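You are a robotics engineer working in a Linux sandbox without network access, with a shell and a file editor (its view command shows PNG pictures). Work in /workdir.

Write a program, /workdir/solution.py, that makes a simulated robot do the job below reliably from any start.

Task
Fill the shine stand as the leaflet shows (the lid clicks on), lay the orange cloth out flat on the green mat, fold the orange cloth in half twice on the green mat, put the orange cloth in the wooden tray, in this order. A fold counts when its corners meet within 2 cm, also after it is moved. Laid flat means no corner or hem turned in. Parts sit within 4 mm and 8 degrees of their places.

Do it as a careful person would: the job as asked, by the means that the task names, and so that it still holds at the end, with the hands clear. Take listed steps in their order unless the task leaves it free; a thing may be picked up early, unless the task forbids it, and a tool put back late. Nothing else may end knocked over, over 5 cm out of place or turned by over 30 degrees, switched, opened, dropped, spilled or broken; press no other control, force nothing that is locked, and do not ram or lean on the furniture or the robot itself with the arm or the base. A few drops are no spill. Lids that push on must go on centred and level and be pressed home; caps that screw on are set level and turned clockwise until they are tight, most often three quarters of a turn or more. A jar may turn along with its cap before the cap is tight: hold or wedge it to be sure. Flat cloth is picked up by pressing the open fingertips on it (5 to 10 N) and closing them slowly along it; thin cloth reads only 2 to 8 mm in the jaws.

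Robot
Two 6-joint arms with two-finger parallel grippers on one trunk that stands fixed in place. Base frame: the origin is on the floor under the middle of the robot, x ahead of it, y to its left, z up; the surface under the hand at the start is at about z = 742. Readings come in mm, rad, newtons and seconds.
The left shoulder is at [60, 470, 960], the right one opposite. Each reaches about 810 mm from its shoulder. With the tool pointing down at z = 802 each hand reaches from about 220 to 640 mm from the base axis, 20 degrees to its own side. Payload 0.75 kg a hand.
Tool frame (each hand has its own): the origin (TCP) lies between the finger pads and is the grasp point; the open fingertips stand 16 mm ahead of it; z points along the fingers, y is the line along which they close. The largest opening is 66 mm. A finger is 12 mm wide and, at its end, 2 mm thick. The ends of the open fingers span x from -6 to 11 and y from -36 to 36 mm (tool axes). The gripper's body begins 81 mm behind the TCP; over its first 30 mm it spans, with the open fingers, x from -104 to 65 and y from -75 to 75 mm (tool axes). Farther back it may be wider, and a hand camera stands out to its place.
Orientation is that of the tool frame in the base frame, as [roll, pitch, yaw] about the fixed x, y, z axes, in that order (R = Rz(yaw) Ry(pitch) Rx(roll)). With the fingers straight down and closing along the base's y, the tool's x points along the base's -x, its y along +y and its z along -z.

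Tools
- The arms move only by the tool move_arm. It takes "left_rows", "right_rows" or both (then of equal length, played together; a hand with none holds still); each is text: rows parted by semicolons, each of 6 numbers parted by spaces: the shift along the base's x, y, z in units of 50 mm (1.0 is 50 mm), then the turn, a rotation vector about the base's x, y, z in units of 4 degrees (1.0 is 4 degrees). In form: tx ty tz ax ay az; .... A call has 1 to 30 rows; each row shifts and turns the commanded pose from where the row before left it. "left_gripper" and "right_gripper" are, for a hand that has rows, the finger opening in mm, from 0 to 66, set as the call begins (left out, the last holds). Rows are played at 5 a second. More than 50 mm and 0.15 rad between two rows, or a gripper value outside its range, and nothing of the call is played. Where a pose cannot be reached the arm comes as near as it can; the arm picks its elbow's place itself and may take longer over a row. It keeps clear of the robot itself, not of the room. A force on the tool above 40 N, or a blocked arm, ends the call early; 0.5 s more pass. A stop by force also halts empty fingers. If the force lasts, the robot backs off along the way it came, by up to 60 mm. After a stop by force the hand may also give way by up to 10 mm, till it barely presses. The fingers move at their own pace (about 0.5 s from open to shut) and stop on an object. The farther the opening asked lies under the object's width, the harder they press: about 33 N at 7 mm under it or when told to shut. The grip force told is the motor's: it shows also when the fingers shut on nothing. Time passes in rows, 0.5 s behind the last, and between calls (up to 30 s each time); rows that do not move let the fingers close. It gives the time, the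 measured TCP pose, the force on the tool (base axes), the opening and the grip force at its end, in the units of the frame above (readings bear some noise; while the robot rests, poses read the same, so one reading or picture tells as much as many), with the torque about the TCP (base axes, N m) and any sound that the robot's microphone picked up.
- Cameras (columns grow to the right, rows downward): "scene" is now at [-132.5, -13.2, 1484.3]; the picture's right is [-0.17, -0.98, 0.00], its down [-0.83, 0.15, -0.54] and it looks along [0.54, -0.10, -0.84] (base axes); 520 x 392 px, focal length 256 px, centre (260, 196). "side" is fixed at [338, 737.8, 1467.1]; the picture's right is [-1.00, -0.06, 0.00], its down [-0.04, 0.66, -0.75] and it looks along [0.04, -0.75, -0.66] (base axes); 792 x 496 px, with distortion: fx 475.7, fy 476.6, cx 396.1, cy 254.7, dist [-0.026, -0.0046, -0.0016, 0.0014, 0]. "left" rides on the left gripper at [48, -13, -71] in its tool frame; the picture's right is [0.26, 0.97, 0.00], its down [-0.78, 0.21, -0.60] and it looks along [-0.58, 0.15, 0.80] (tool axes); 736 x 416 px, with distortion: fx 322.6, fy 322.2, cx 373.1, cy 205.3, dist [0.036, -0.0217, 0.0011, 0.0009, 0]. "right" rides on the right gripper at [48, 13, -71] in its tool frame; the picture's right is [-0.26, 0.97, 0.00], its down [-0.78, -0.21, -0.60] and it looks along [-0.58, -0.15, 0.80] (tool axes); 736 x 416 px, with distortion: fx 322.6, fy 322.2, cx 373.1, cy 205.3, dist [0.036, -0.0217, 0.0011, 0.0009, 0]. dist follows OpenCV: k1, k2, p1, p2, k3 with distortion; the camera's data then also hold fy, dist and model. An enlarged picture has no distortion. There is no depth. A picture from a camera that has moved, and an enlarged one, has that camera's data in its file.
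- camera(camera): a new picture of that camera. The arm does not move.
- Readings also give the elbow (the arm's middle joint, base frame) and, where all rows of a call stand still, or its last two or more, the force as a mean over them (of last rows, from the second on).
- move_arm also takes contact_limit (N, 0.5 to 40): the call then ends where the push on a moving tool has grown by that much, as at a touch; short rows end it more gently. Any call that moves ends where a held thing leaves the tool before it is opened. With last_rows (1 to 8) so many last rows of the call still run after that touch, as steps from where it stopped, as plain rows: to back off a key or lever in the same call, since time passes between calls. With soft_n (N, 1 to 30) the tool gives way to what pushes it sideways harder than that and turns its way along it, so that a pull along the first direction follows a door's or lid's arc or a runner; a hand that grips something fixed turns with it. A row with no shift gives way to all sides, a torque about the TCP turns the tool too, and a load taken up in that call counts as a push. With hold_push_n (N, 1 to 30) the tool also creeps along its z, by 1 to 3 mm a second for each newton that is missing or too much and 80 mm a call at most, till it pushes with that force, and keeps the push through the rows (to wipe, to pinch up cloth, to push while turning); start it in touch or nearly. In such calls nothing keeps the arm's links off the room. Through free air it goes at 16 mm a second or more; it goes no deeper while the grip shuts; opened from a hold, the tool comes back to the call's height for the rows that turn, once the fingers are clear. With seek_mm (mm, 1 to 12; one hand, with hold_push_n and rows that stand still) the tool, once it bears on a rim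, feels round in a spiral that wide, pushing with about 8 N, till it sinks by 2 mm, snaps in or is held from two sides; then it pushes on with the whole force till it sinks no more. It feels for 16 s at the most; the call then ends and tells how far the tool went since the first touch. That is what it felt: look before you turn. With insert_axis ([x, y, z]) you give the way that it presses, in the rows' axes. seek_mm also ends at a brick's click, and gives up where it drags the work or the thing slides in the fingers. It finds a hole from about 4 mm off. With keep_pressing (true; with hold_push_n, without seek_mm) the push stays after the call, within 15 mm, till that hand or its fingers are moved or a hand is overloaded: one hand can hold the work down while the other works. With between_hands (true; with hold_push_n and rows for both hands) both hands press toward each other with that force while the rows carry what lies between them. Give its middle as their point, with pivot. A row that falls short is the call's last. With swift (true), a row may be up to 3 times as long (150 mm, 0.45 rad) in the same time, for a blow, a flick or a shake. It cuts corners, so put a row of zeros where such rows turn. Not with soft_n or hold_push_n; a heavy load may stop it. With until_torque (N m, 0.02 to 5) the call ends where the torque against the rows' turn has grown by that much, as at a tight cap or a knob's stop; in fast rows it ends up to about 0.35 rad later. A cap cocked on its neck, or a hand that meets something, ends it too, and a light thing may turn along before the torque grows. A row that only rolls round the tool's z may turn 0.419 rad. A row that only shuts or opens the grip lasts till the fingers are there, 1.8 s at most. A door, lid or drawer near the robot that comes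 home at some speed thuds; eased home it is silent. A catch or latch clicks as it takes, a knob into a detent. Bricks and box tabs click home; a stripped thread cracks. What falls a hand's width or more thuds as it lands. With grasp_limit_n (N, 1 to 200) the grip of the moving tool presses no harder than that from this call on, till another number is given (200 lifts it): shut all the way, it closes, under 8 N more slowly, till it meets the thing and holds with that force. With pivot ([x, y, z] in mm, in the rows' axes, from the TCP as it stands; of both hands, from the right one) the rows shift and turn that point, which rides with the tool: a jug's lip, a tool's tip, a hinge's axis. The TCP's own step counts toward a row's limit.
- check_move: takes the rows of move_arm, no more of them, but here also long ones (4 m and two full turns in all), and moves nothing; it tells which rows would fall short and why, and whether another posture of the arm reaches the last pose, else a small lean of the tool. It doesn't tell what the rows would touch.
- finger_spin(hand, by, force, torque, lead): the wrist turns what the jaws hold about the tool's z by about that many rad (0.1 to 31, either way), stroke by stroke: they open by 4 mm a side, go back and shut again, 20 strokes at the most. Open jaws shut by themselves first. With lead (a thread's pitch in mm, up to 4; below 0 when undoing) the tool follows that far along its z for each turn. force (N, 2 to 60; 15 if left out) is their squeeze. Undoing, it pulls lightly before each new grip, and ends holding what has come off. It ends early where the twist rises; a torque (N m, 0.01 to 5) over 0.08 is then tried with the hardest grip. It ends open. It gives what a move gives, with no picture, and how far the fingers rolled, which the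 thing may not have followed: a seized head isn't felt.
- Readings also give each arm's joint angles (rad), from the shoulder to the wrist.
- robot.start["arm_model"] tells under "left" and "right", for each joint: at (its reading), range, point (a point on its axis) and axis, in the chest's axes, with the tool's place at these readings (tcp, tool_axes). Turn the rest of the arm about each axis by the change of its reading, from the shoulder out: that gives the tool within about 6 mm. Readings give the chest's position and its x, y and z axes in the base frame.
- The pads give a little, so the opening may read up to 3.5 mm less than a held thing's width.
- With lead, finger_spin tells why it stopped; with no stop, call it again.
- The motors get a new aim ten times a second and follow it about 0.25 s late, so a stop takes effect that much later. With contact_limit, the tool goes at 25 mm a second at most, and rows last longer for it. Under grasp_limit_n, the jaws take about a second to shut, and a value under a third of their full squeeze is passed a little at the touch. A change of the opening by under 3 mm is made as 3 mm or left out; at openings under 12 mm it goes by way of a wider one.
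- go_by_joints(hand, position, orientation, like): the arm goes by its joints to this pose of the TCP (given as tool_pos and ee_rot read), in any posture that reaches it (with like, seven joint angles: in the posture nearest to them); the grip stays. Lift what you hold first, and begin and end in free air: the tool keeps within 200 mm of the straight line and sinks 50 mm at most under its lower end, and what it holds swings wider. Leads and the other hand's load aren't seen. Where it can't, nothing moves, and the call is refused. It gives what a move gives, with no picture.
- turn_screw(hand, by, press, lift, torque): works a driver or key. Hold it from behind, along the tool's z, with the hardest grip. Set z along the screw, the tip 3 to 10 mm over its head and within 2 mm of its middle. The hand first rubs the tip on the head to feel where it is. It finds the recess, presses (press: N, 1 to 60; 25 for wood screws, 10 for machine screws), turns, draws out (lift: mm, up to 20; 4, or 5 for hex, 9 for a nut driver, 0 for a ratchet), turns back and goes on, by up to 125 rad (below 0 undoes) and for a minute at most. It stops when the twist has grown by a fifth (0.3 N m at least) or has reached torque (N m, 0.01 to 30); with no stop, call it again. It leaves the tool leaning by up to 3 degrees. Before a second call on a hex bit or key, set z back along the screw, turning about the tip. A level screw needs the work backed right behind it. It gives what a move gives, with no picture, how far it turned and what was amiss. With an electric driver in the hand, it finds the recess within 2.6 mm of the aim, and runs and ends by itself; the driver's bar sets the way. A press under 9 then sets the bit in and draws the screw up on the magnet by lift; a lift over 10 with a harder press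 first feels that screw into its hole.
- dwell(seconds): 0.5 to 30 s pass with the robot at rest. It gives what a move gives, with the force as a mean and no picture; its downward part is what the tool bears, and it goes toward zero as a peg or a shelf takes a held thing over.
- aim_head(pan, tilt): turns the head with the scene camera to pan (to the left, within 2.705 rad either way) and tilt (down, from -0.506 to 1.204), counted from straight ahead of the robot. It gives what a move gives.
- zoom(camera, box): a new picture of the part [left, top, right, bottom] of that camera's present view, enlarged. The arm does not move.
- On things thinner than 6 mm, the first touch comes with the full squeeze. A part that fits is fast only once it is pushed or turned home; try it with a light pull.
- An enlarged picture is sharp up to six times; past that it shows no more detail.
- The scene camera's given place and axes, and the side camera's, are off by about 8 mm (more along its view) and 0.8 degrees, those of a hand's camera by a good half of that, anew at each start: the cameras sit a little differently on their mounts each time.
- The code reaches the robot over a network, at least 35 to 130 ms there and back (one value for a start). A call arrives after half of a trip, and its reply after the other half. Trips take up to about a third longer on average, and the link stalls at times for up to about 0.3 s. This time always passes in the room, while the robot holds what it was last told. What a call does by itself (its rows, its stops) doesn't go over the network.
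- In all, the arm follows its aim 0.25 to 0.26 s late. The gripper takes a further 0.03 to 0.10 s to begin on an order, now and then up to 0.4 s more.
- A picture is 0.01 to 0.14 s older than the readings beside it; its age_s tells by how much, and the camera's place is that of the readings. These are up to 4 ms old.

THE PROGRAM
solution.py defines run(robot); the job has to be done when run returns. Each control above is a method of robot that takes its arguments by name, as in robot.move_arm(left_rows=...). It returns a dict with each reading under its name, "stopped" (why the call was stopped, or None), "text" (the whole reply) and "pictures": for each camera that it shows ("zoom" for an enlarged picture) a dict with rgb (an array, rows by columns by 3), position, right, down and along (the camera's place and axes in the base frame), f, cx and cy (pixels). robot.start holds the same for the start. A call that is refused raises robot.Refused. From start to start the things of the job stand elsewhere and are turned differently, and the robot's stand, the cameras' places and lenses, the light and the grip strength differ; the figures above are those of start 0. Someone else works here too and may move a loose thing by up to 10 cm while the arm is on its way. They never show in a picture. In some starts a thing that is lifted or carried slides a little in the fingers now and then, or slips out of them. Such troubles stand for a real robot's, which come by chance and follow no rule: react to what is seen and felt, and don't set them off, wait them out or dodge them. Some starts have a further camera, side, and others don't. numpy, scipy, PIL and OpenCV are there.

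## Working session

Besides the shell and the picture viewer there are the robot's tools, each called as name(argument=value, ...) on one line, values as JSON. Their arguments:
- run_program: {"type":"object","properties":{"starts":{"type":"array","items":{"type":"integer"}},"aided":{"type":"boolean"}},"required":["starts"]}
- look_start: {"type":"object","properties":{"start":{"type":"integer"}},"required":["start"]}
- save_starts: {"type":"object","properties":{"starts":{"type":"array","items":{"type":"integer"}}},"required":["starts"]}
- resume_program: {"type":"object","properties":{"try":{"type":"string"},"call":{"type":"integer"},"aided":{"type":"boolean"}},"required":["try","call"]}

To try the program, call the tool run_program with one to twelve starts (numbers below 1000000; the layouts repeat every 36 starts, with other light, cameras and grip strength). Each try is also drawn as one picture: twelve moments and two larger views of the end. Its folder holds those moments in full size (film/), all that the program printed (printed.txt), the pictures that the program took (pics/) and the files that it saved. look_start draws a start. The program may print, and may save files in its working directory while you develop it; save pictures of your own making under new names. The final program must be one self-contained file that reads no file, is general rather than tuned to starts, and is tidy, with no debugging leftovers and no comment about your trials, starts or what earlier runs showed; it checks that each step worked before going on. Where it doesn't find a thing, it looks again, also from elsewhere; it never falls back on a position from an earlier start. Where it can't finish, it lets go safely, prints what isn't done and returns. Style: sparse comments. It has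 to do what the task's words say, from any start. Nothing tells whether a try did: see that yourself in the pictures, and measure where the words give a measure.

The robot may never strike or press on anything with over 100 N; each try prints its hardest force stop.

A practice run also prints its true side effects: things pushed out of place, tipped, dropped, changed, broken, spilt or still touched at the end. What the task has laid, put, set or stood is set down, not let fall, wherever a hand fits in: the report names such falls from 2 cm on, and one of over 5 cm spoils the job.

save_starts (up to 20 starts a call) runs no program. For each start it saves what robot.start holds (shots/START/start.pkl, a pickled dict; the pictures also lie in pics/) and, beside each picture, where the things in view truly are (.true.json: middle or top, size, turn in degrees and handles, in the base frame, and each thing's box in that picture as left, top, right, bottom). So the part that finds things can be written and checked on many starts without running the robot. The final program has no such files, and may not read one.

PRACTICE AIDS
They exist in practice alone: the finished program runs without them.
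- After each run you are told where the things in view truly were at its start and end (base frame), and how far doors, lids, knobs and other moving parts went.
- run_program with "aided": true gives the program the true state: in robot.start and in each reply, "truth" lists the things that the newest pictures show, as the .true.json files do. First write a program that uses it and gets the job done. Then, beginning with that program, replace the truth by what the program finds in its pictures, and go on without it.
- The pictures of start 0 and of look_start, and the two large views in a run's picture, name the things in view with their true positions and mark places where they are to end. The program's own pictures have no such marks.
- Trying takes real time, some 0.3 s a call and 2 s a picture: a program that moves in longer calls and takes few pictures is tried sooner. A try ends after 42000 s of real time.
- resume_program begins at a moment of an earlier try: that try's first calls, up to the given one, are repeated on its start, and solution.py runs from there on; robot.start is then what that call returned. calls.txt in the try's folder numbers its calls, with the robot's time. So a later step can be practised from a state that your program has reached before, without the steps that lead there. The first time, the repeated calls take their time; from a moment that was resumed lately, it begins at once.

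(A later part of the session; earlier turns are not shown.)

View /workdir/runs/002_start0/pics/001_zoom.png

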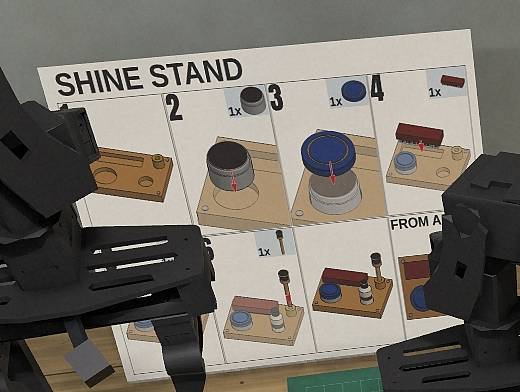

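View /workdir/runs/002_start0/pics/006_zoom.png

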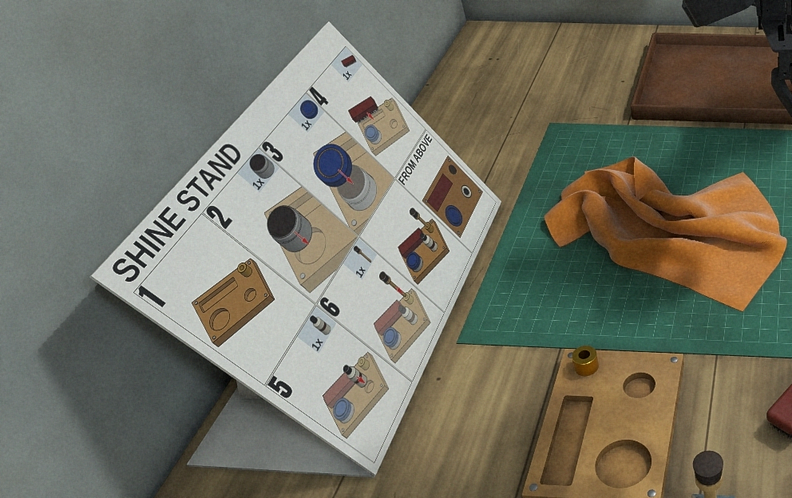

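View /workdir/runs/002_start0/pics/007_zoom.png

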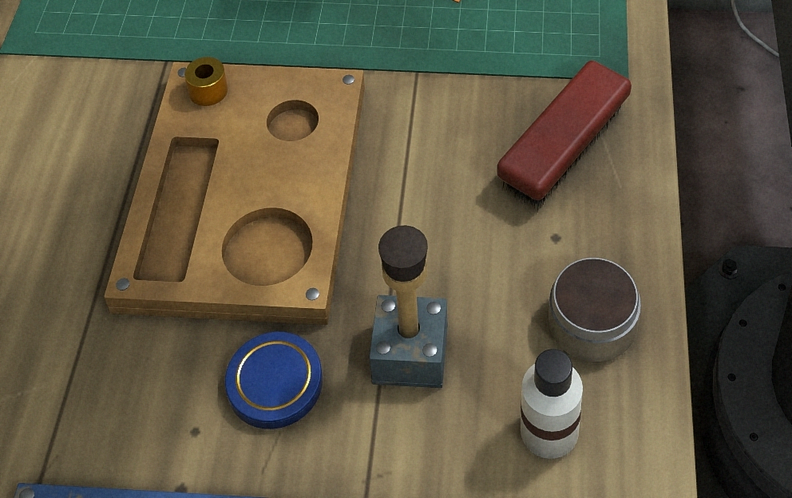

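```bash
cd /workdir; mkdir -p tmp; cat > tmp/m.py <<'E'
import pickle,json,glob,numpy as np,cv2
from PIL import Image
ims=[]
for s in range(18):
    d=pickle.load(open(f'shots/{s}/start.pkl','rb'))
    print(s,list(d['pictures']),d['left_tool_pos'],d['right_tool_pos'],d['head pan, tilt'],d['chest position'],d['arm_model']['left']['point'][0], d['pictures']['scene']['position'],d['pictures']['scene']['f'],d['pictures']['left']['f'], d['pictures']['left']['rgb'].shape, d['pictures']['scene']['rgb'].shape)
    th={}
    for f in glob.glob(f'shots/{s}/pics/*.true.json'):
        for t in json.load(open(f))['things']: th[t['name']]=t
    for n,t in th.items():
        print('   ',{k:v for k,v in t.items() if k not in('box','corners','tilt')})
    ims.append(d['pictures']['scene']['rgb'])
for k in range(2):
    Image.fromarray(np.vstack([np.hstack(ims[k*9+i*3:k*9+i*3+3]) for i in range(3)])).save(f'tmp/m{k}.png')
E
python3 tmp/m.py
```

```text
0 ['scene', 'right', 'left', 'side'] [316.1, 159.7, 1076.0] [344.4, -70.4, 959.6] [-0.175, 0.995] [-0.1, -0.1, 960.0] [60.0, 470.0, -48.0] [-132.5  -13.2 1484.3] 255.5 322.6 (416, 736, 3) (392, 520, 3)
    {'name': 'small wax tin', 'centre': [300.0, 303.0, 754.0], 'size': [52.0, 52.0, 29.0], 'yaw': -103.0, 'foot_top_z': [740.0, 769.0]}
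    {'name': 'white lotion bottle', 'centre': [324.0, 372.0, 775.0], 'size': [32.0, 32.0, 70.0], 'yaw': -62.0, 'foot_top_z': [740.0, 810.0]}
    {'name': 'red shine brush', 'centre': [318.0, 179.0, 755.0], 'size': [110.0, 35.0, 30.0], 'yaw': 57.0, 'foot_top_z': [740.0, 770.0]}
    {'name': 'dauber', 'centre': [405.0, 330.0, 797.0], 'size': [26.0, 26.0, 106.0], 'yaw': -90.0, 'foot_top_z': [744.0, 850.0]}
    {'name': 'blue tin lid', 'centre': [480.0, 353.0, 745.0], 'size': [54.0, 54.0, 10.0], 'yaw': -23.0, 'foot_top_z': [740.0, 750.0]}
    {'name': 'orange cloth', 'centre': [514.0, -100.0, 753.0], 'top_z': 783.0, 'own_corners': [[633.0, -42.0, 745.0], [636.0, -200.0, 743.0], [414.0, -211.0, 743.0], [396.0, 55.0, 743.0]], 'lies_open': 0.52}
    {'name': 'green mat', 'top': [495.0, -100.0, 742.0], 'size': [436.0, 436.0], 'yaw': -90.0}
    {'name': 'wooden tray', 'top': [465.0, -450.0, 745.0], 'size': [214.0, 242.0], 'yaw': -90.0}
    {'name': 'steel shank', 'centre': [355.0, 450.0, 762.0], 'size': [76.0, 12.0, 4.0], 'yaw': 0.0, 'foot_top_z': [760.0, 764.0]}
1 ['scene', 'right', 'left', 'side'] [428.0, 291.9, 1010.2] [339.8, -92.2, 988.2] [-0.049, 0.843] [-0.1, -0.0, 959.9] [60.0, 470.0, -48.0] [-121.6   -4.1 1496.7] 203.7 322.6 (416, 736, 3) (392, 520, 3)
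    {'name': 'small wax tin', 'centre': [241.0, 160.0, 754.0], 'size': [52.0, 52.0, 29.0], 'yaw': 138.0, 'foot_top_z': [740.0, 769.0]}
    {'name': 'white lotion bottle', 'centre': [260.0, 334.0, 775.0], 'size': [32.0, 32.0, 70.0], 'yaw': 57.0, 'foot_top_z': [740.0, 810.0]}
    {'name': 'red shine brush', 'centre': [347.0, 161.0, 756.0], 'size': [110.0, 35.0, 30.0], 'yaw': 128.0, 'foot_top_z': [740.0, 772.0]}
    {'name': 'dauber', 'centre': [355.0, 330.0, 797.0], 'size': [26.0, 26.0, 106.0], 'yaw': -90.0, 'foot_top_z': [744.0, 850.0]}
    {'name': 'blue tin lid', 'centre': [252.0, 263.0, 745.0], 'size': [54.0, 54.0, 10.0], 'yaw': 96.0, 'foot_top_z': [740.0, 750.0]}
    {'name': 'orange cloth', 'centre': [457.0, -59.0, 753.0], 'top_z': 783.0, 'own_corners': [[545.0, 43.0, 744.0], [607.0, -102.0, 743.0], [417.0, -199.0, 743.0], [280.0, 29.0, 743.0]], 'lies_open': 0.52}
    {'name': 'green mat', 'top': [445.0, -100.0, 742.0], 'size': [436.0, 436.0], 'yaw': -90.0}
    {'name': 'wooden tray', 'top': [415.0, -450.0, 745.0], 'size': [214.0, 242.0], 'yaw': -90.0}
    {'name': 'cork filler', 'centre': [410.0, 450.0, 762.0], 'size': [56.0, 42.0, 5.0], 'yaw': 0.0, 'foot_top_z': [760.0, 765.0]}
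    {'name': 'steel shank', 'centre': [305.0, 450.0, 762.0], 'size': [76.0, 12.0, 4.0], 'yaw': 0.0, 'foot_top_z': [760.0, 764.0]}
    {'name': 'dark heel lift', 'centre': [305.0, 636.0, 763.0], 'size': [67.0, 57.0, 6.0], 'yaw': -90.0, 'foot_top_z': [760.0, 766.0]}
    {'name': 'steel toe plate', 'centre': [516.0, 538.0, 761.0], 'size': [37.0, 63.0, 2.0], 'yaw': -90.0, 'foot_top_z': [760.0, 762.0]}
    {'name': 'pale heel lift', 'centre': [410.0, 636.0, 763.0], 'size': [67.0, 57.0, 6.0], 'yaw': -90.0, 'foot_top_z': [760.0, 766.0]}
    {'name': 'ribbed top piece', 'centre': [515.0, 636.0, 763.0], 'size': [67.0, 57.0, 6.0], 'yaw': -90.0, 'foot_top_z': [760.0, 766.0]}
2 ['scene', 'right', 'left', 'side'] [319.1, 154.0, 1051.0] [339.3, -95.3, 1019.3] [-0.106, 1.002] [0.2, -0.1, 959.9] [60.0, 470.0, -48.0] [-131.2   -8.2 1482.4] 237.4 322.6 (416, 736, 3) (392, 520, 3)
    {'name': 'small wax tin', 'centre': [346.0, 220.0, 754.0], 'size': [52.0, 52.0, 29.0], 'yaw': -91.0, 'foot_top_z': [740.0, 769.0]}
    {'name': 'white lotion bottle', 'centre': [277.0, 337.0, 775.0], 'size': [32.0, 32.0, 70.0], 'yaw': 16.0, 'foot_top_z': [740.0, 810.0]}
    {'name': 'red shine brush', 'centre': [412.0, 205.0, 755.0], 'size': [110.0, 35.0, 30.0], 'yaw': -93.0, 'foot_top_z': [740.0, 770.0]}
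    {'name': 'dauber', 'centre': [405.0, 330.0, 797.0], 'size': [26.0, 26.0, 106.0], 'yaw': -90.0, 'foot_top_z': [744.0, 850.0]}
    {'name': 'blue tin lid', 'centre': [487.0, 374.0, 745.0], 'size': [54.0, 54.0, 10.0], 'yaw': 3.0, 'foot_top_z': [740.0, 750.0]}
    {'name': 'orange cloth', 'centre': [465.0, -57.0, 753.0], 'top_z': 783.0, 'own_corners': [[538.0, 55.0, 744.0], [622.0, -76.0, 743.0], [438.0, -206.0, 743.0], [276.0, 5.0, 743.0]], 'lies_open': 0.52}
    {'name': 'green mat', 'top': [495.0, -100.0, 742.0], 'size': [436.0, 436.0], 'yaw': -90.0}
    {'name': 'wooden tray', 'top': [465.0, -450.0, 745.0], 'size': [214.0, 242.0], 'yaw': -90.0}
    {'name': 'steel shank', 'centre': [355.0, 450.0, 762.0], 'size': [76.0, 12.0, 4.0], 'yaw': 0.0, 'foot_top_z': [760.0, 764.0]}
    {'name': 'cork filler', 'centre': [460.0, 450.0, 762.0], 'size': [56.0, 42.0, 5.0], 'yaw': 0.0, 'foot_top_z': [760.0, 765.0]}
3 ['scene', 'right', 'left', 'side'] [366.4, 201.6, 987.5] [340.4, -89.1, 982.3] [-0.065, 0.827] [-0.2, -0.0, 960.1] [60.0, 470.0, -48.0] [-120.8   -5.7 1498. ] 199.4 322.6 (416, 736, 3) (392, 520, 3)
    {'name': 'small wax tin', 'centre': [305.0, 183.0, 754.0], 'size': [52.0, 52.0, 29.0], 'yaw': 148.0, 'foot_top_z': [740.0, 769.0]}
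    {'name': 'white lotion bottle', 'centre': [502.0, 366.0, 775.0], 'size': [32.0, 32.0, 70.0], 'yaw': 154.0, 'foot_top_z': [740.0, 810.0]}
    {'name': 'red shine brush', 'centre': [406.0, 233.0, 755.0], 'size': [110.0, 35.0, 30.0], 'yaw': -81.0, 'foot_top_z': [740.0, 770.0]}
    {'name': 'dauber', 'centre': [405.0, 330.0, 797.0], 'size': [26.0, 26.0, 106.0], 'yaw': -90.0, 'foot_top_z': [744.0, 850.0]}
    {'name': 'blue tin lid', 'centre': [332.0, 305.0, 745.0], 'size': [54.0, 54.0, 10.0], 'yaw': -2.0, 'foot_top_z': [740.0, 750.0]}
    {'name': 'orange cloth', 'centre': [461.0, -102.0, 753.0], 'top_z': 784.0, 'own_corners': [[550.0, -2.0, 744.0], [613.0, -147.0, 743.0], [410.0, -242.0, 743.0], [287.0, -8.0, 743.0]], 'lies_open': 0.52}
    {'name': 'green mat', 'top': [495.0, -100.0, 742.0], 'size': [436.0, 436.0], 'yaw': -90.0}
    {'name': 'wooden tray', 'top': [465.0, -450.0, 745.0], 'size': [214.0, 242.0], 'yaw': -90.0}
    {'name': 'steel shank', 'centre': [355.0, 450.0, 762.0], 'size': [76.0, 12.0, 4.0], 'yaw': 0.0, 'foot_top_z': [760.0, 764.0]}
    {'name': 'cork filler', 'centre': [460.0, 450.0, 762.0], 'size': [56.0, 42.0, 5.0], 'yaw': 0.0, 'foot_top_z': [760.0, 765.0]}
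    {'name': 'pale heel lift', 'centre': [355.0, 541.0, 763.0], 'size': [67.0, 57.0, 6.0], 'yaw': -90.0, 'foot_top_z': [760.0, 766.0]}
    {'name': 'dark heel lift', 'centre': [460.0, 541.0, 763.0], 'size': [67.0, 57.0, 6.0], 'yaw': -90.0, 'foot_top_z': [760.0, 766.0]}
4 ['scene', 'right', 'left', 'side'] [420.2, 251.1, 1006.8] [340.5, -88.3, 997.3] [-0.127, 1.058] [-0.0, 0.1, 959.9] [60.0, 470.0, -48.0] [-136.4   -9.1 1479.8] 226.4 322.6 (416, 736, 3) (392, 520, 3)
    {'name': 'small wax tin', 'centre': [480.0, 358.0, 754.0], 'size': [52.0, 52.0, 29.0], 'yaw': 55.0, 'foot_top_z': [740.0, 769.0]}
    {'name': 'white lotion bottle', 'centre': [297.0, 305.0, 775.0], 'size': [32.0, 32.0, 70.0], 'yaw': -129.0, 'foot_top_z': [740.0, 810.0]}
    {'name': 'red shine brush', 'centre': [370.0, 193.0, 755.0], 'size': [110.0, 35.0, 30.0], 'yaw': 87.0, 'foot_top_z': [740.0, 770.0]}
    {'name': 'dauber', 'centre': [405.0, 330.0, 797.0], 'size': [26.0, 26.0, 106.0], 'yaw': -90.0, 'foot_top_z': [744.0, 850.0]}
    {'name': 'blue tin lid', 'centre': [298.0, 380.0, 745.0], 'size': [54.0, 54.0, 10.0], 'yaw': 7.0, 'foot_top_z': [740.0, 750.0]}
    {'name': 'orange cloth', 'centre': [519.0, -73.0, 753.0], 'top_z': 783.0, 'own_corners': [[587.0, 42.0, 745.0], [676.0, -89.0, 743.0], [500.0, -219.0, 743.0], [331.0, -14.0, 743.0]], 'lies_open': 0.52}
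    {'name': 'green mat', 'top': [495.0, -100.0, 742.0], 'size': [436.0, 436.0], 'yaw': -90.0}
    {'name': 'wooden tray', 'top': [465.0, -450.0, 745.0], 'size': [214.0, 242.0], 'yaw': -90.0}
    {'name': 'cork filler', 'centre': [460.0, 450.0, 762.0], 'size': [56.0, 42.0, 5.0], 'yaw': 0.0, 'foot_top_z': [760.0, 765.0]}
    {'name': 'steel shank', 'centre': [355.0, 450.0, 762.0], 'size': [76.0, 12.0, 4.0], 'yaw': 0.0, 'foot_top_z': [760.0, 764.0]}
    {'name': 'dark heel lift', 'centre': [460.0, 541.0, 763.0], 'size': [67.0, 57.0, 6.0], 'yaw': -90.0, 'foot_top_z': [760.0, 766.0]}
    {'name': 'pale heel lift', 'centre': [355.0, 541.0, 763.0], 'size': [67.0, 57.0, 6.0], 'yaw': -90.0, 'foot_top_z': [760.0, 766.0]}
    {'name': 'steel toe plate', 'centre': [566.0, 538.0, 761.0], 'size': [37.0, 63.0, 2.0], 'yaw': -90.0, 'foot_top_z': [760.0, 762.0]}
5 ['scene', 'right', 'left', 'side'] [324.0, 141.4, 998.8] [331.8, -119.1, 1021.0] [-0.145, 0.738] [0.0, -0.1, 960.0] [60.0, 470.0, -48.0] [-116.8  -13.2 1505.9] 203.2 322.6 (416, 736, 3) (392, 520, 3)
    {'name': 'small wax tin', 'centre': [346.0, 110.0, 754.0], 'size': [52.0, 52.0, 29.0], 'yaw': 154.0, 'foot_top_z': [740.0, 769.0]}
    {'name': 'white lotion bottle', 'centre': [350.0, 237.0, 775.0], 'size': [32.0, 32.0, 70.0], 'yaw': -147.0, 'foot_top_z': [740.0, 810.0]}
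    {'name': 'red shine brush', 'centre': [446.0, 107.0, 756.0], 'size': [110.0, 35.0, 30.0], 'yaw': 115.0, 'foot_top_z': [740.0, 772.0]}
    {'name': 'dauber', 'centre': [455.0, 280.0, 797.0], 'size': [26.0, 26.0, 106.0], 'yaw': -90.0, 'foot_top_z': [744.0, 850.0]}
    {'name': 'blue tin lid', 'centre': [590.0, 302.0, 745.0], 'size': [54.0, 54.0, 10.0], 'yaw': -35.0, 'foot_top_z': [740.0, 750.0]}
    {'name': 'orange cloth', 'centre': [527.0, -128.0, 753.0], 'top_z': 783.0, 'own_corners': [[588.0, -11.0, 744.0], [685.0, -136.0, 743.0], [512.0, -275.0, 743.0], [336.0, -83.0, 743.0]], 'lies_open': 0.51}
    {'name': 'green mat', 'top': [545.0, -150.0, 742.0], 'size': [436.0, 436.0], 'yaw': -90.0}
    {'name': 'wooden tray', 'top': [515.0, -500.0, 745.0], 'size': [214.0, 242.0], 'yaw': -90.0}
    {'name': 'steel shank', 'centre': [405.0, 400.0, 762.0], 'size': [76.0, 12.0, 4.0], 'yaw': 0.0, 'foot_top_z': [760.0, 764.0]}
    {'name': 'cork filler', 'centre': [510.0, 400.0, 762.0], 'size': [56.0, 42.0, 5.0], 'yaw': 0.0, 'foot_top_z': [760.0, 765.0]}
    {'name': 'pale heel lift', 'centre': [405.0, 491.0, 763.0], 'size': [67.0, 57.0, 6.0], 'yaw': -90.0, 'foot_top_z': [760.0, 766.0]}
6 ['scene', 'right', 'left', 'side'] [301.6, 185.9, 1086.9] [340.5, -89.5, 1020.6] [-0.12, 0.897] [0.2, 0.2, 960.1] [60.0, 470.0, -48.0] [-125.3   -9.9 1492.1] 241.3 322.6 (416, 736, 3) (392, 520, 3)
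    {'name': 'small wax tin', 'centre': [318.0, 138.0, 756.0], 'size': [52.0, 52.0, 29.0], 'yaw': -92.0, 'foot_top_z': [740.0, 771.0]}
    {'name': 'white lotion bottle', 'centre': [314.0, 367.0, 775.0], 'size': [32.0, 32.0, 70.0], 'yaw': -25.0, 'foot_top_z': [740.0, 810.0]}
    {'name': 'red shine brush', 'centre': [323.0, 255.0, 755.0], 'size': [110.0, 35.0, 30.0], 'yaw': 140.0, 'foot_top_z': [740.0, 770.0]}
    {'name': 'dauber', 'centre': [405.0, 330.0, 797.0], 'size': [26.0, 26.0, 106.0], 'yaw': -90.0, 'foot_top_z': [744.0, 850.0]}
    {'name': 'blue tin lid', 'centre': [543.0, 363.0, 745.0], 'size': [54.0, 54.0, 10.0], 'yaw': -177.0, 'foot_top_z': [740.0, 750.0]}
    {'name': 'orange cloth', 'centre': [486.0, -140.0, 753.0], 'top_z': 783.0, 'own_corners': [[595.0, -63.0, 744.0], [622.0, -219.0, 743.0], [403.0, -266.0, 743.0], [335.0, -11.0, 743.0]], 'lies_open': 0.52}
    {'name': 'green mat', 'top': [495.0, -100.0, 742.0], 'size': [436.0, 436.0], 'yaw': -90.0}
    {'name': 'wooden tray', 'top': [465.0, -450.0, 745.0], 'size': [214.0, 242.0], 'yaw': -90.0}
    {'name': 'steel shank', 'centre': [355.0, 450.0, 762.0], 'size': [76.0, 12.0, 4.0], 'yaw': 0.0, 'foot_top_z': [760.0, 764.0]}
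    {'name': 'cork filler', 'centre': [460.0, 450.0, 762.0], 'size': [56.0, 42.0, 5.0], 'yaw': 0.0, 'foot_top_z': [760.0, 765.0]}
7 ['scene', 'right', 'left', 'side'] [367.8, 197.4, 985.7] [307.0, -175.7, 1061.4] [-0.248, 0.845] [-0.1, 0.0, 959.9] [60.0, 470.0, -48.1] [-124.2  -21.  1496.5] 245.5 322.6 (416, 736, 3) (392, 520, 3)
    {'name': 'small wax tin', 'centre': [250.0, 124.0, 754.0], 'size': [52.0, 52.0, 29.0], 'yaw': -81.0, 'foot_top_z': [740.0, 769.0]}
    {'name': 'white lotion bottle', 'centre': [274.0, 306.0, 775.0], 'size': [32.0, 32.0, 70.0], 'yaw': 52.0, 'foot_top_z': [740.0, 810.0]}
    {'name': 'red shine brush', 'centre': [348.0, 125.0, 755.0], 'size': [110.0, 35.0, 30.0], 'yaw': 99.0, 'foot_top_z': [740.0, 770.0]}
    {'name': 'dauber', 'centre': [355.0, 280.0, 797.0], 'size': [26.0, 26.0, 106.0], 'yaw': -90.0, 'foot_top_z': [744.0, 850.0]}
    {'name': 'blue tin lid', 'centre': [246.0, 223.0, 745.0], 'size': [54.0, 54.0, 10.0], 'yaw': 100.0, 'foot_top_z': [740.0, 750.0]}
    {'name': 'orange cloth', 'centre': [448.0, -109.0, 753.0], 'top_z': 783.0, 'own_corners': [[516.0, 4.0, 744.0], [603.0, -128.0, 743.0], [424.0, -259.0, 743.0], [261.0, -54.0, 743.0]], 'lies_open': 0.51}
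    {'name': 'green mat', 'top': [445.0, -150.0, 742.0], 'size': [436.0, 436.0], 'yaw': -90.0}
    {'name': 'wooden tray', 'top': [415.0, -500.0, 745.0], 'size': [214.0, 242.0], 'yaw': -90.0}
    {'name': 'cork filler', 'centre': [410.0, 400.0, 762.0], 'size': [56.0, 42.0, 5.0], 'yaw': 0.0, 'foot_top_z': [760.0, 765.0]}
    {'name': 'steel shank', 'centre': [305.0, 400.0, 762.0], 'size': [76.0, 12.0, 4.0], 'yaw': 0.0, 'foot_top_z': [760.0, 764.0]}
    {'name': 'dark heel lift', 'centre': [305.0, 586.0, 763.0], 'size': [67.0, 57.0, 6.0], 'yaw': -90.0, 'foot_top_z': [760.0, 766.0]}
    {'name': 'pale heel lift', 'centre': [410.0, 586.0, 763.0], 'size': [67.0, 57.0, 6.0], 'yaw': -90.0, 'foot_top_z': [760.0, 766.0]}
    {'name': 'steel toe plate', 'centre': [516.0, 488.0, 761.0], 'size': [37.0, 63.0, 2.0], 'yaw': -90.0, 'foot_top_z': [760.0, 762.0]}
8 ['scene', 'right', 'left', 'side'] [334.4, 114.9, 1046.9] [304.9, -179.1, 1076.5] [-0.122, 0.805] [0.1, 0.0, 959.9] [60.0, 470.0, -48.0] [-120.   -10.6 1499.8] 247.5 322.6 (416, 736, 3) (392, 520, 3)
    {'name': 'small wax tin', 'centre': [295.0, 96.0, 754.0], 'size': [52.0, 52.0, 29.0], 'yaw': 152.0, 'foot_top_z': [740.0, 769.0]}
    {'name': 'white lotion bottle', 'centre': [288.0, 283.0, 775.0], 'size': [32.0, 32.0, 70.0], 'yaw': -95.0, 'foot_top_z': [740.0, 810.0]}
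    {'name': 'red shine brush', 'centre': [386.0, 135.0, 755.0], 'size': [110.0, 35.0, 30.0], 'yaw': 112.0, 'foot_top_z': [740.0, 770.0]}
    {'name': 'dauber', 'centre': [405.0, 230.0, 797.0], 'size': [26.0, 26.0, 106.0], 'yaw': -90.0, 'foot_top_z': [744.0, 850.0]}
    {'name': 'blue tin lid', 'centre': [295.0, 210.0, 745.0], 'size': [54.0, 54.0, 10.0], 'yaw': -87.0, 'foot_top_z': [740.0, 750.0]}
    {'name': 'orange cloth', 'centre': [543.0, -167.0, 753.0], 'top_z': 782.0, 'own_corners': [[643.0, -81.0, 744.0], [688.0, -232.0, 743.0], [471.0, -297.0, 743.0], [381.0, -54.0, 743.0]], 'lies_open': 0.52}
< truncated lines 108-115 >
...[506.0, 380.0, 775.0], 'size': [32.0, 32.0, 70.0], 'yaw': -176.0, 'foot_top_z': [740.0, 810.0]}
    {'name': 'red shine brush', 'centre': [409.0, 196.0, 755.0], 'size': [110.0, 35.0, 30.0], 'yaw': -93.0, 'foot_top_z': [740.0, 770.0]}
    {'name': 'dauber', 'centre': [405.0, 330.0, 797.0], 'size': [26.0, 26.0, 106.0], 'yaw': -90.0, 'foot_top_z': [744.0, 850.0]}
    {'name': 'blue tin lid', 'centre': [342.0, 270.0, 745.0], 'size': [54.0, 54.0, 10.0], 'yaw': 82.0, 'foot_top_z': [740.0, 750.0]}
    {'name': 'orange cloth', 'centre': [488.0, -37.0, 753.0], 'top_z': 783.0, 'own_corners': [[560.0, 77.0, 744.0], [645.0, -59.0, 743.0], [465.0, -181.0, 743.0], [301.0, 25.0, 743.0]], 'lies_open': 0.52}
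    {'name': 'green mat', 'top': [495.0, -100.0, 742.0], 'size': [436.0, 436.0], 'yaw': -90.0}
    {'name': 'wooden tray', 'centre': [465.0, -450.0, 753.0], 'size': [228.0, 256.0, 26.0], 'yaw': -90.0, 'foot_top_z': [740.0, 766.0]}
    {'name': 'steel shank', 'centre': [355.0, 450.0, 762.0], 'size': [76.0, 12.0, 4.0], 'yaw': 0.0, 'foot_top_z': [760.0, 764.0]}
    {'name': 'cork filler', 'centre': [460.0, 450.0, 762.0], 'size': [56.0, 42.0, 5.0], 'yaw': 0.0, 'foot_top_z': [760.0, 765.0]}
10 ['scene', 'right', 'left', 'side'] [318.7, 153.7, 1048.0] [336.1, -105.4, 1017.3] [-0.133, 0.937] [0.0, 0.0, 959.9] [60.0, 470.0, -48.0] [-128.1  -10.5 1488.9] 269.6 322.6 (416, 736, 3) (392, 520, 3)
    {'name': 'small wax tin', 'centre': [313.0, 166.0, 754.0], 'size': [52.0, 52.0, 29.0], 'yaw': 143.0, 'foot_top_z': [740.0, 769.0]}
    {'name': 'white lotion bottle', 'centre': [367.0, 384.0, 775.0], 'size': [32.0, 32.0, 70.0], 'yaw': 167.0, 'foot_top_z': [740.0, 810.0]}
    {'name': 'red shine brush', 'centre': [405.0, 229.0, 755.0], 'size': [110.0, 35.0, 30.0], 'yaw': -80.0, 'foot_top_z': [740.0, 770.0]}
    {'name': 'dauber', 'centre': [405.0, 330.0, 797.0], 'size': [26.0, 26.0, 106.0], 'yaw': -90.0, 'foot_top_z': [744.0, 850.0]}
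    {'name': 'blue tin lid', 'centre': [320.0, 289.0, 745.0], 'size': [54.0, 54.0, 10.0], 'yaw': -137.0, 'foot_top_z': [740.0, 750.0]}
    {'name': 'orange cloth', 'centre': [512.0, -76.0, 753.0], 'top_z': 783.0, 'own_corners': [[587.0, 34.0, 743.0], [668.0, -104.0, 743.0], [482.0, -224.0, 743.0], [328.0, -9.0, 745.0]], 'lies_open': 0.52}
    {'name': 'green mat', 'top': [495.0, -100.0, 742.0], 'size': [436.0, 436.0], 'yaw': -90.0}
    {'name': 'wooden tray', 'top': [465.0, -450.0, 745.0], 'size': [214.0, 242.0], 'yaw': -90.0}
    {'name': 'steel shank', 'centre': [355.0, 450.0, 762.0], 'size': [76.0, 12.0, 4.0], 'yaw': 0.0, 'foot_top_z': [760.0, 764.0]}
    {'name': 'cork filler', 'centre': [460.0, 450.0, 762.0], 'size': [56.0, 42.0, 5.0], 'yaw': 0.0, 'foot_top_z': [760.0, 765.0]}
11 ['scene', 'right', 'left', 'side'] [371.1, 191.4, 984.1] [343.8, -76.6, 998.6] [0.002, 0.768] [0.1, 0.1, 960.2] [60.0, 470.0, -48.0] [-1.1740e+02  3.0000e-01  1.5033e+03] 223.9 322.6 (416, 736, 3) (392, 520, 3)
    {'name': 'small wax tin', 'centre': [325.0, 147.0, 754.0], 'size': [52.0, 52.0, 29.0], 'yaw': -152.0, 'foot_top_z': [740.0, 769.0]}
    {'name': 'white lotion bottle', 'centre': [306.0, 364.0, 775.0], 'size': [32.0, 32.0, 70.0], 'yaw': -131.0, 'foot_top_z': [740.0, 810.0]}
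    {'name': 'red shine brush', 'centre': [414.0, 207.0, 755.0], 'size': [110.0, 35.0, 30.0], 'yaw': -83.0, 'foot_top_z': [740.0, 770.0]}
    {'name': 'dauber', 'centre': [405.0, 330.0, 797.0], 'size': [26.0, 26.0, 106.0], 'yaw': -90.0, 'foot_top_z': [744.0, 850.0]}
    {'name': 'blue tin lid', 'centre': [334.0, 255.0, 745.0], 'size': [54.0, 54.0, 10.0], 'yaw': 135.0, 'foot_top_z': [740.0, 750.0]}
    {'name': 'orange cloth', 'centre': [540.0, -94.0, 752.0], 'top_z': 784.0, 'own_corners': [[645.0, -12.0, 744.0], [682.0, -166.0, 743.0], [461.0, -225.0, 743.0], [384.0, 28.0, 743.0]], 'lies_open': 0.53}
    {'name': 'green mat', 'top': [495.0, -100.0, 742.0], 'size': [436.0, 436.0], 'yaw': -90.0}
    {'name': 'wooden tray', 'top': [465.0, -450.0, 745.0], 'size': [214.0, 242.0], 'yaw': -90.0}
    {'name': 'steel shank', 'centre': [355.0, 450.0, 762.0], 'size': [76.0, 12.0, 4.0], 'yaw': 0.0, 'foot_top_z': [760.0, 764.0]}
    {'name': 'cork filler', 'centre': [460.0, 450.0, 762.0], 'size': [56.0, 42.0, 5.0], 'yaw': 0.0, 'foot_top_z': [760.0, 765.0]}
    {'name': 'pale heel lift', 'centre': [355.0, 541.0, 763.0], 'size': [67.0, 57.0, 6.0], 'yaw': -90.0, 'foot_top_z': [760.0, 766.0]}
    {'name': 'dark heel lift', 'centre': [460.0, 541.0, 763.0], 'size': [67.0, 57.0, 6.0], 'yaw': -90.0, 'foot_top_z': [760.0, 766.0]}
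12 ['scene', 'right', 'left', 'side'] [264.8, 118.4, 1085.1] [439.8, -282.2, 1017.5] [0.017, 0.951] [0.0, -0.2, 960.0] [60.0, 470.0, -48.0] [-1.2840e+02  1.4000e+00  1.4876e+03] 212.3 322.6 (416, 736, 3) (392, 520, 3)
    {'name': 'small wax tin', 'centre': [349.0, 92.0, 754.0], 'size': [52.0, 52.0, 29.0], 'yaw': -71.0, 'foot_top_z': [740.0, 769.0]}
    {'name': 'white lotion bottle', 'centre': [372.0, 274.0, 775.0], 'size': [32.0, 32.0, 70.0], 'yaw': 178.0, 'foot_top_z': [740.0, 810.0]}
    {'name': 'red shine brush', 'centre': [445.0, 120.0, 755.0], 'size': [110.0, 35.0, 30.0], 'yaw': -109.0, 'foot_top_z': [740.0, 770.0]}
    {'name': 'dauber', 'centre': [455.0, 230.0, 797.0], 'size': [26.0, 26.0, 106.0], 'yaw': -90.0, 'foot_top_z': [744.0, 850.0]}
    {'name': 'blue tin lid', 'centre': [451.0, 293.0, 745.0], 'size': [54.0, 54.0, 10.0], 'yaw': 69.0, 'foot_top_z': [740.0, 750.0]}
    {'name': 'orange cloth', 'centre': [505.0, -187.0, 753.0], 'top_z': 783.0, 'own_corners': [[593.0, -87.0, 744.0], [657.0, -232.0, 743.0], [455.0, -328.0, 743.0], [330.0, -96.0, 743.0]], 'lies_open': 0.52}
    {'name': 'green mat', 'top': [545.0, -200.0, 742.0], 'size': [436.0, 436.0], 'yaw': -90.0}
    {'name': 'wooden tray', 'centre': [515.0, -550.0, 753.0], 'size': [228.0, 256.0, 26.0], 'yaw': -90.0, 'foot_top_z': [740.0, 766.0]}
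    {'name': 'steel shank', 'centre': [405.0, 350.0, 762.0], 'size': [76.0, 12.0, 4.0], 'yaw': 0.0, 'foot_top_z': [760.0, 764.0]}
13 ['scene', 'right', 'left', 'side'] [331.8, 119.8, 994.0] [327.5, -131.1, 1045.2] [-0.248, 0.833] [-0.2, 0.1, 960.1] [60.0, 470.0, -48.1] [-123.5  -21.2 1497.5] 200.1 322.6 (416, 736, 3) (392, 520, 3)
    {'name': 'small wax tin', 'centre': [331.0, 129.0, 754.0], 'size': [52.0, 52.0, 29.0], 'yaw': -23.0, 'foot_top_z': [740.0, 769.0]}
    {'name': 'white lotion bottle', 'centre': [351.0, 288.0, 775.0], 'size': [32.0, 32.0, 70.0], 'yaw': -96.0, 'foot_top_z': [740.0, 810.0]}
    {'name': 'red shine brush', 'centre': [439.0, 118.0, 755.0], 'size': [110.0, 35.0, 30.0], 'yaw': 20.0, 'foot_top_z': [740.0, 770.0]}
    {'name': 'dauber', 'centre': [455.0, 280.0, 797.0], 'size': [26.0, 26.0, 106.0], 'yaw': -90.0, 'foot_top_z': [744.0, 850.0]}
    {'name': 'blue tin lid', 'centre': [340.0, 217.0, 745.0], 'size': [54.0, 54.0, 10.0], 'yaw': -145.0, 'foot_top_z': [740.0, 750.0]}
    {'name': 'orange cloth', 'centre': [578.0, -201.0, 753.0], 'top_z': 783.0, 'own_corners': [[678.0, -114.0, 744.0], [723.0, -265.0, 743.0], [512.0, -332.0, 743.0], [418.0, -89.0, 743.0]], 'lies_open': 0.52}
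    {'name': 'green mat', 'top': [545.0, -150.0, 742.0], 'size': [436.0, 436.0], 'yaw': -90.0}
    {'name': 'wooden tray', 'top': [515.0, -500.0, 745.0], 'size': [214.0, 242.0], 'yaw': -90.0}
    {'name': 'steel shank', 'centre': [405.0, 400.0, 762.0], 'size': [76.0, 12.0, 4.0], 'yaw': 0.0, 'foot_top_z': [760.0, 764.0]}
    {'name': 'cork filler', 'centre': [510.0, 400.0, 762.0], 'size': [56.0, 42.0, 5.0], 'yaw': 0.0, 'foot_top_z': [760.0, 765.0]}
    {'name': 'pale heel lift', 'centre': [405.0, 491.0, 763.0], 'size': [67.0, 57.0, 6.0], 'yaw': -90.0, 'foot_top_z': [760.0, 766.0]}
14 ['scene', 'right', 'left', 'side'] [397.0, 270.6, 1035.9] [279.5, -71.0, 1083.6] [-0.15, 1.131] [-0.1, -0.1, 960.1] [60.0, 470.0, -48.0] [-142.3   -9.8 1474.7] 196.4 322.6 (416, 736, 3) (392, 520, 3)
    {'name': 'small wax tin', 'centre': [255.0, 252.0, 754.0], 'size': [52.0, 52.0, 29.0], 'yaw': 127.0, 'foot_top_z': [740.0, 769.0]}
    {'name': 'white lotion bottle', 'centre': [319.0, 380.0, 775.0], 'size': [32.0, 32.0, 70.0], 'yaw': 158.0, 'foot_top_z': [740.0, 810.0]}
    {'name': 'red shine brush', 'centre': [340.0, 201.0, 755.0], 'size': [110.0, 35.0, 30.0], 'yaw': -108.0, 'foot_top_z': [740.0, 770.0]}
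    {'name': 'dauber', 'centre': [355.0, 330.0, 797.0], 'size': [26.0, 26.0, 106.0], 'yaw': -90.0, 'foot_top_z': [744.0, 850.0]}
    {'name': 'blue tin lid', 'centre': [245.0, 359.0, 745.0], 'size': [54.0, 54.0, 10.0], 'yaw': -142.0, 'foot_top_z': [740.0, 750.0]}
    {'name': 'orange cloth', 'centre': [498.0, -142.0, 753.0], 'top_z': 783.0, 'own_corners': [[602.0, -55.0, 744.0], [644.0, -208.0, 743.0], [432.0, -278.0, 743.0], [331.0, -29.0, 743.0]], 'lies_open': 0.53}
    {'name': 'green mat', 'top': [445.0, -100.0, 742.0], 'size': [436.0, 436.0], 'yaw': -90.0}
    {'name': 'wooden tray', 'top': [415.0, -450.0, 745.0], 'size': [214.0, 242.0], 'yaw': -90.0}
    {'name': 'cork filler', 'centre': [410.0, 450.0, 762.0], 'size': [56.0, 42.0, 5.0], 'yaw': 0.0, 'foot_top_z': [760.0, 765.0]}
    {'name': 'steel shank', 'centre': [305.0, 450.0, 762.0], 'size': [76.0, 12.0, 4.0], 'yaw': 0.0, 'foot_top_z': [760.0, 764.0]}
    {'name': 'dark heel lift', 'centre': [410.0, 541.0, 763.0], 'size': [67.0, 57.0, 6.0], 'yaw': -90.0, 'foot_top_z': [760.0, 766.0]}
    {'name': 'pale heel lift', 'centre': [305.0, 541.0, 763.0], 'size': [67.0, 57.0, 6.0], 'yaw': -90.0, 'foot_top_z': [760.0, 766.0]}
    {'name': 'steel toe plate', 'centre': [516.0, 538.0, 761.0], 'size': [37.0, 63.0, 2.0], 'yaw': -90.0, 'foot_top_z': [760.0, 762.0]}
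15 ['scene', 'right', 'left', 'side'] [370.1, 193.3, 1000.1] [272.8, -93.3, 1061.0] [-0.161, 0.873] [0.1, -0.0, 960.1] [60.0, 470.0, -48.0] [-124.2  -13.4 1494.2] 259.7 322.6 (416, 736, 3) (392, 520, 3)
    {'name': 'small wax tin', 'centre': [305.0, 127.0, 754.0], 'size': [52.0, 52.0, 29.0], 'yaw': -74.0, 'foot_top_z': [740.0, 769.0]}
    {'name': 'white lotion bottle', 'centre': [270.0, 372.0, 775.0], 'size': [32.0, 32.0, 70.0], 'yaw': -58.0, 'foot_top_z': [740.0, 810.0]}
    {'name': 'red shine brush', 'centre': [381.0, 187.0, 755.0], 'size': [110.0, 35.0, 30.0], 'yaw': 92.0, 'foot_top_z': [740.0, 770.0]}
    {'name': 'dauber', 'centre': [405.0, 280.0, 797.0], 'size': [26.0, 26.0, 106.0], 'yaw': -90.0, 'foot_top_z': [744.0, 850.0]}
    {'name': 'blue tin lid', 'centre': [257.0, 281.0, 745.0], 'size': [54.0, 54.0, 10.0], 'yaw': 35.0, 'foot_top_z': [740.0, 750.0]}
    {'name': 'orange cloth', 'centre': [462.0, -176.0, 753.0], 'top_z': 782.0, 'own_corners': [[552.0, -78.0, 743.0], [613.0, -224.0, 743.0], [409.0, -318.0, 743.0], [289.0, -78.0, 743.0]], 'lies_open': 0.53}
    {'name': 'green mat', 'top': [495.0, -150.0, 742.0], 'size': [436.0, 436.0], 'yaw': -90.0}
    {'name': 'wooden tray', 'top': [465.0, -500.0, 745.0], 'size': [214.0, 242.0], 'yaw': -90.0}
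    {'name': 'steel shank', 'centre': [355.0, 400.0, 762.0], 'size': [76.0, 12.0, 4.0], 'yaw': 0.0, 'foot_top_z': [760.0, 764.0]}
    {'name': 'cork filler', 'centre': [460.0, 400.0, 762.0], 'size': [56.0, 42.0, 5.0], 'yaw': 0.0, 'foot_top_z': [760.0, 765.0]}
    {'name': 'pale heel lift', 'centre': [355.0, 491.0, 763.0], 'size': [67.0, 57.0, 6.0], 'yaw': -90.0, 'foot_top_z': [760.0, 766.0]}
    {'name': 'dark heel lift', 'centre': [460.0, 491.0, 763.0], 'size': [67.0, 57.0, 6.0], 'yaw': -90.0, 'foot_top_z': [760.0, 766.0]}
    {'name': 'steel toe plate', 'centre': [566.0, 488.0, 761.0], 'size': [37.0, 63.0, 2.0], 'yaw': -90.0, 'foot_top_z': [760.0, 762.0]}
16 ['scene', 'right', 'left', 'side'] [318.4, 154.7, 1058.0] [325.2, -137.4, 1047.8] [0.012, 0.852] [0.2, 0.1, 960.0] [60.0, 470.0, -48.0] [-1.2200e+02  1.0000e+00  1.4959e+03] 261.1 322.6 (416, 736, 3) (392, 520, 3)
    {'name': 'small wax tin', 'centre': [370.0, 123.0, 754.0], 'size': [52.0, 52.0, 29.0], 'yaw': -35.0, 'foot_top_z': [740.0, 769.0]}
    {'name': 'white lotion bottle', 'centre': [333.0, 210.0, 775.0], 'size': [32.0, 32.0, 70.0], 'yaw': 98.0, 'foot_top_z': [740.0, 810.0]}
    {'name': 'red shine brush', 'centre': [458.0, 164.0, 755.0], 'size': [110.0, 35.0, 30.0], 'yaw': -83.0, 'foot_top_z': [740.0, 770.0]}
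    {'name': 'dauber', 'centre': [455.0, 280.0, 797.0], 'size': [26.0, 26.0, 106.0], 'yaw': -90.0, 'foot_top_z': [744.0, 850.0]}
    {'name': 'blue tin lid', 'centre': [340.0, 331.0, 745.0], 'size': [54.0, 54.0, 10.0], 'yaw': -174.0, 'foot_top_z': [740.0, 750.0]}
    {'name': 'orange cloth', 'centre': [585.0, -178.0, 753.0], 'top_z': 783.0, 'own_corners': [[694.0, -101.0, 744.0], [722.0, -257.0, 743.0], [508.0, -303.0, 743.0], [433.0, -51.0, 743.0]], 'lies_open': 0.52}
    {'name': 'green mat', 'top': [545.0, -150.0, 742.0], 'size': [436.0, 436.0], 'yaw': -90.0}
    {'name': 'wooden tray', 'top': [515.0, -500.0, 745.0], 'size': [214.0, 242.0], 'yaw': -90.0}
    {'name': 'steel shank', 'centre': [405.0, 400.0, 762.0], 'size': [76.0, 12.0, 4.0], 'yaw': 0.0, 'foot_top_z': [760.0, 764.0]}
    {'name': 'cork filler', 'centre': [510.0, 400.0, 762.0], 'size': [56.0, 42.0, 5.0], 'yaw': 0.0, 'foot_top_z': [760.0, 765.0]}
17 ['scene', 'right', 'left', 'side'] [345.4, 235.6, 1085.9] [325.1, -137.6, 1006.8] [-0.054, 0.805] [0.2, -0.1, 960.0] [60.0, 470.0, -48.0] [-119.5   -4.8 1499.9] 247.4 322.6 (416, 736, 3) (392, 520, 3)
    {'name': 'small wax tin', 'centre': [301.0, 134.0, 756.0], 'size': [52.0, 52.0, 29.0], 'yaw': 109.0, 'foot_top_z': [740.0, 772.0]}
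    {'name': 'white lotion bottle', 'centre': [296.0, 389.0, 775.0], 'size': [32.0, 32.0, 70.0], 'yaw': -10.0, 'foot_top_z': [740.0, 810.0]}
    {'name': 'red shine brush', 'centre': [397.0, 216.0, 755.0], 'size': [110.0, 35.0, 30.0], 'yaw': 93.0, 'foot_top_z': [740.0, 770.0]}
    {'name': 'dauber', 'centre': [405.0, 330.0, 797.0], 'size': [26.0, 26.0, 106.0], 'yaw': -90.0, 'foot_top_z': [744.0, 850.0]}
    {'name': 'blue tin lid', 'centre': [315.0, 254.0, 745.0], 'size': [54.0, 54.0, 10.0], 'yaw': 102.0, 'foot_top_z': [740.0, 750.0]}
    {'name': 'orange cloth', 'centre': [494.0, -130.0, 753.0], 'top_z': 783.0, 'own_corners': [[604.0, -54.0, 744.0], [631.0, -209.0, 743.0], [413.0, -253.0, 743.0], [347.0, 1.0, 743.0]], 'lies_open': 0.52}
    {'name': 'green mat', 'top': [495.0, -100.0, 742.0], 'size': [436.0, 436.0], 'yaw': -90.0}
    {'name': 'wooden tray', 'centre': [465.0, -450.0, 753.0], 'size': [228.0, 256.0, 26.0], 'yaw': -90.0, 'foot_top_z': [740.0, 766.0]}
    {'name': 'steel shank', 'centre': [355.0, 450.0, 762.0], 'size': [76.0, 12.0, 4.0], 'yaw': 0.0, 'foot_top_z': [760.0, 764.0]}
    {'name': 'cork filler', 'centre': [460.0, 450.0, 762.0], 'size': [56.0, 42.0, 5.0], 'yaw': 0.0, 'foot_top_z': [760.0, 765.0]}
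    {'name': 'pale heel lift', 'centre': [355.0, 541.0, 763.0], 'size': [67.0, 57.0, 6.0], 'yaw': -90.0, 'foot_top_z': [760.0, 766.0]}
    {'name': 'dark heel lift', 'centre': [460.0, 541.0, 763.0], 'size': [67.0, 57.0, 6.0], 'yaw': -90.0, 'foot_top_z': [760.0, 766.0]}
```

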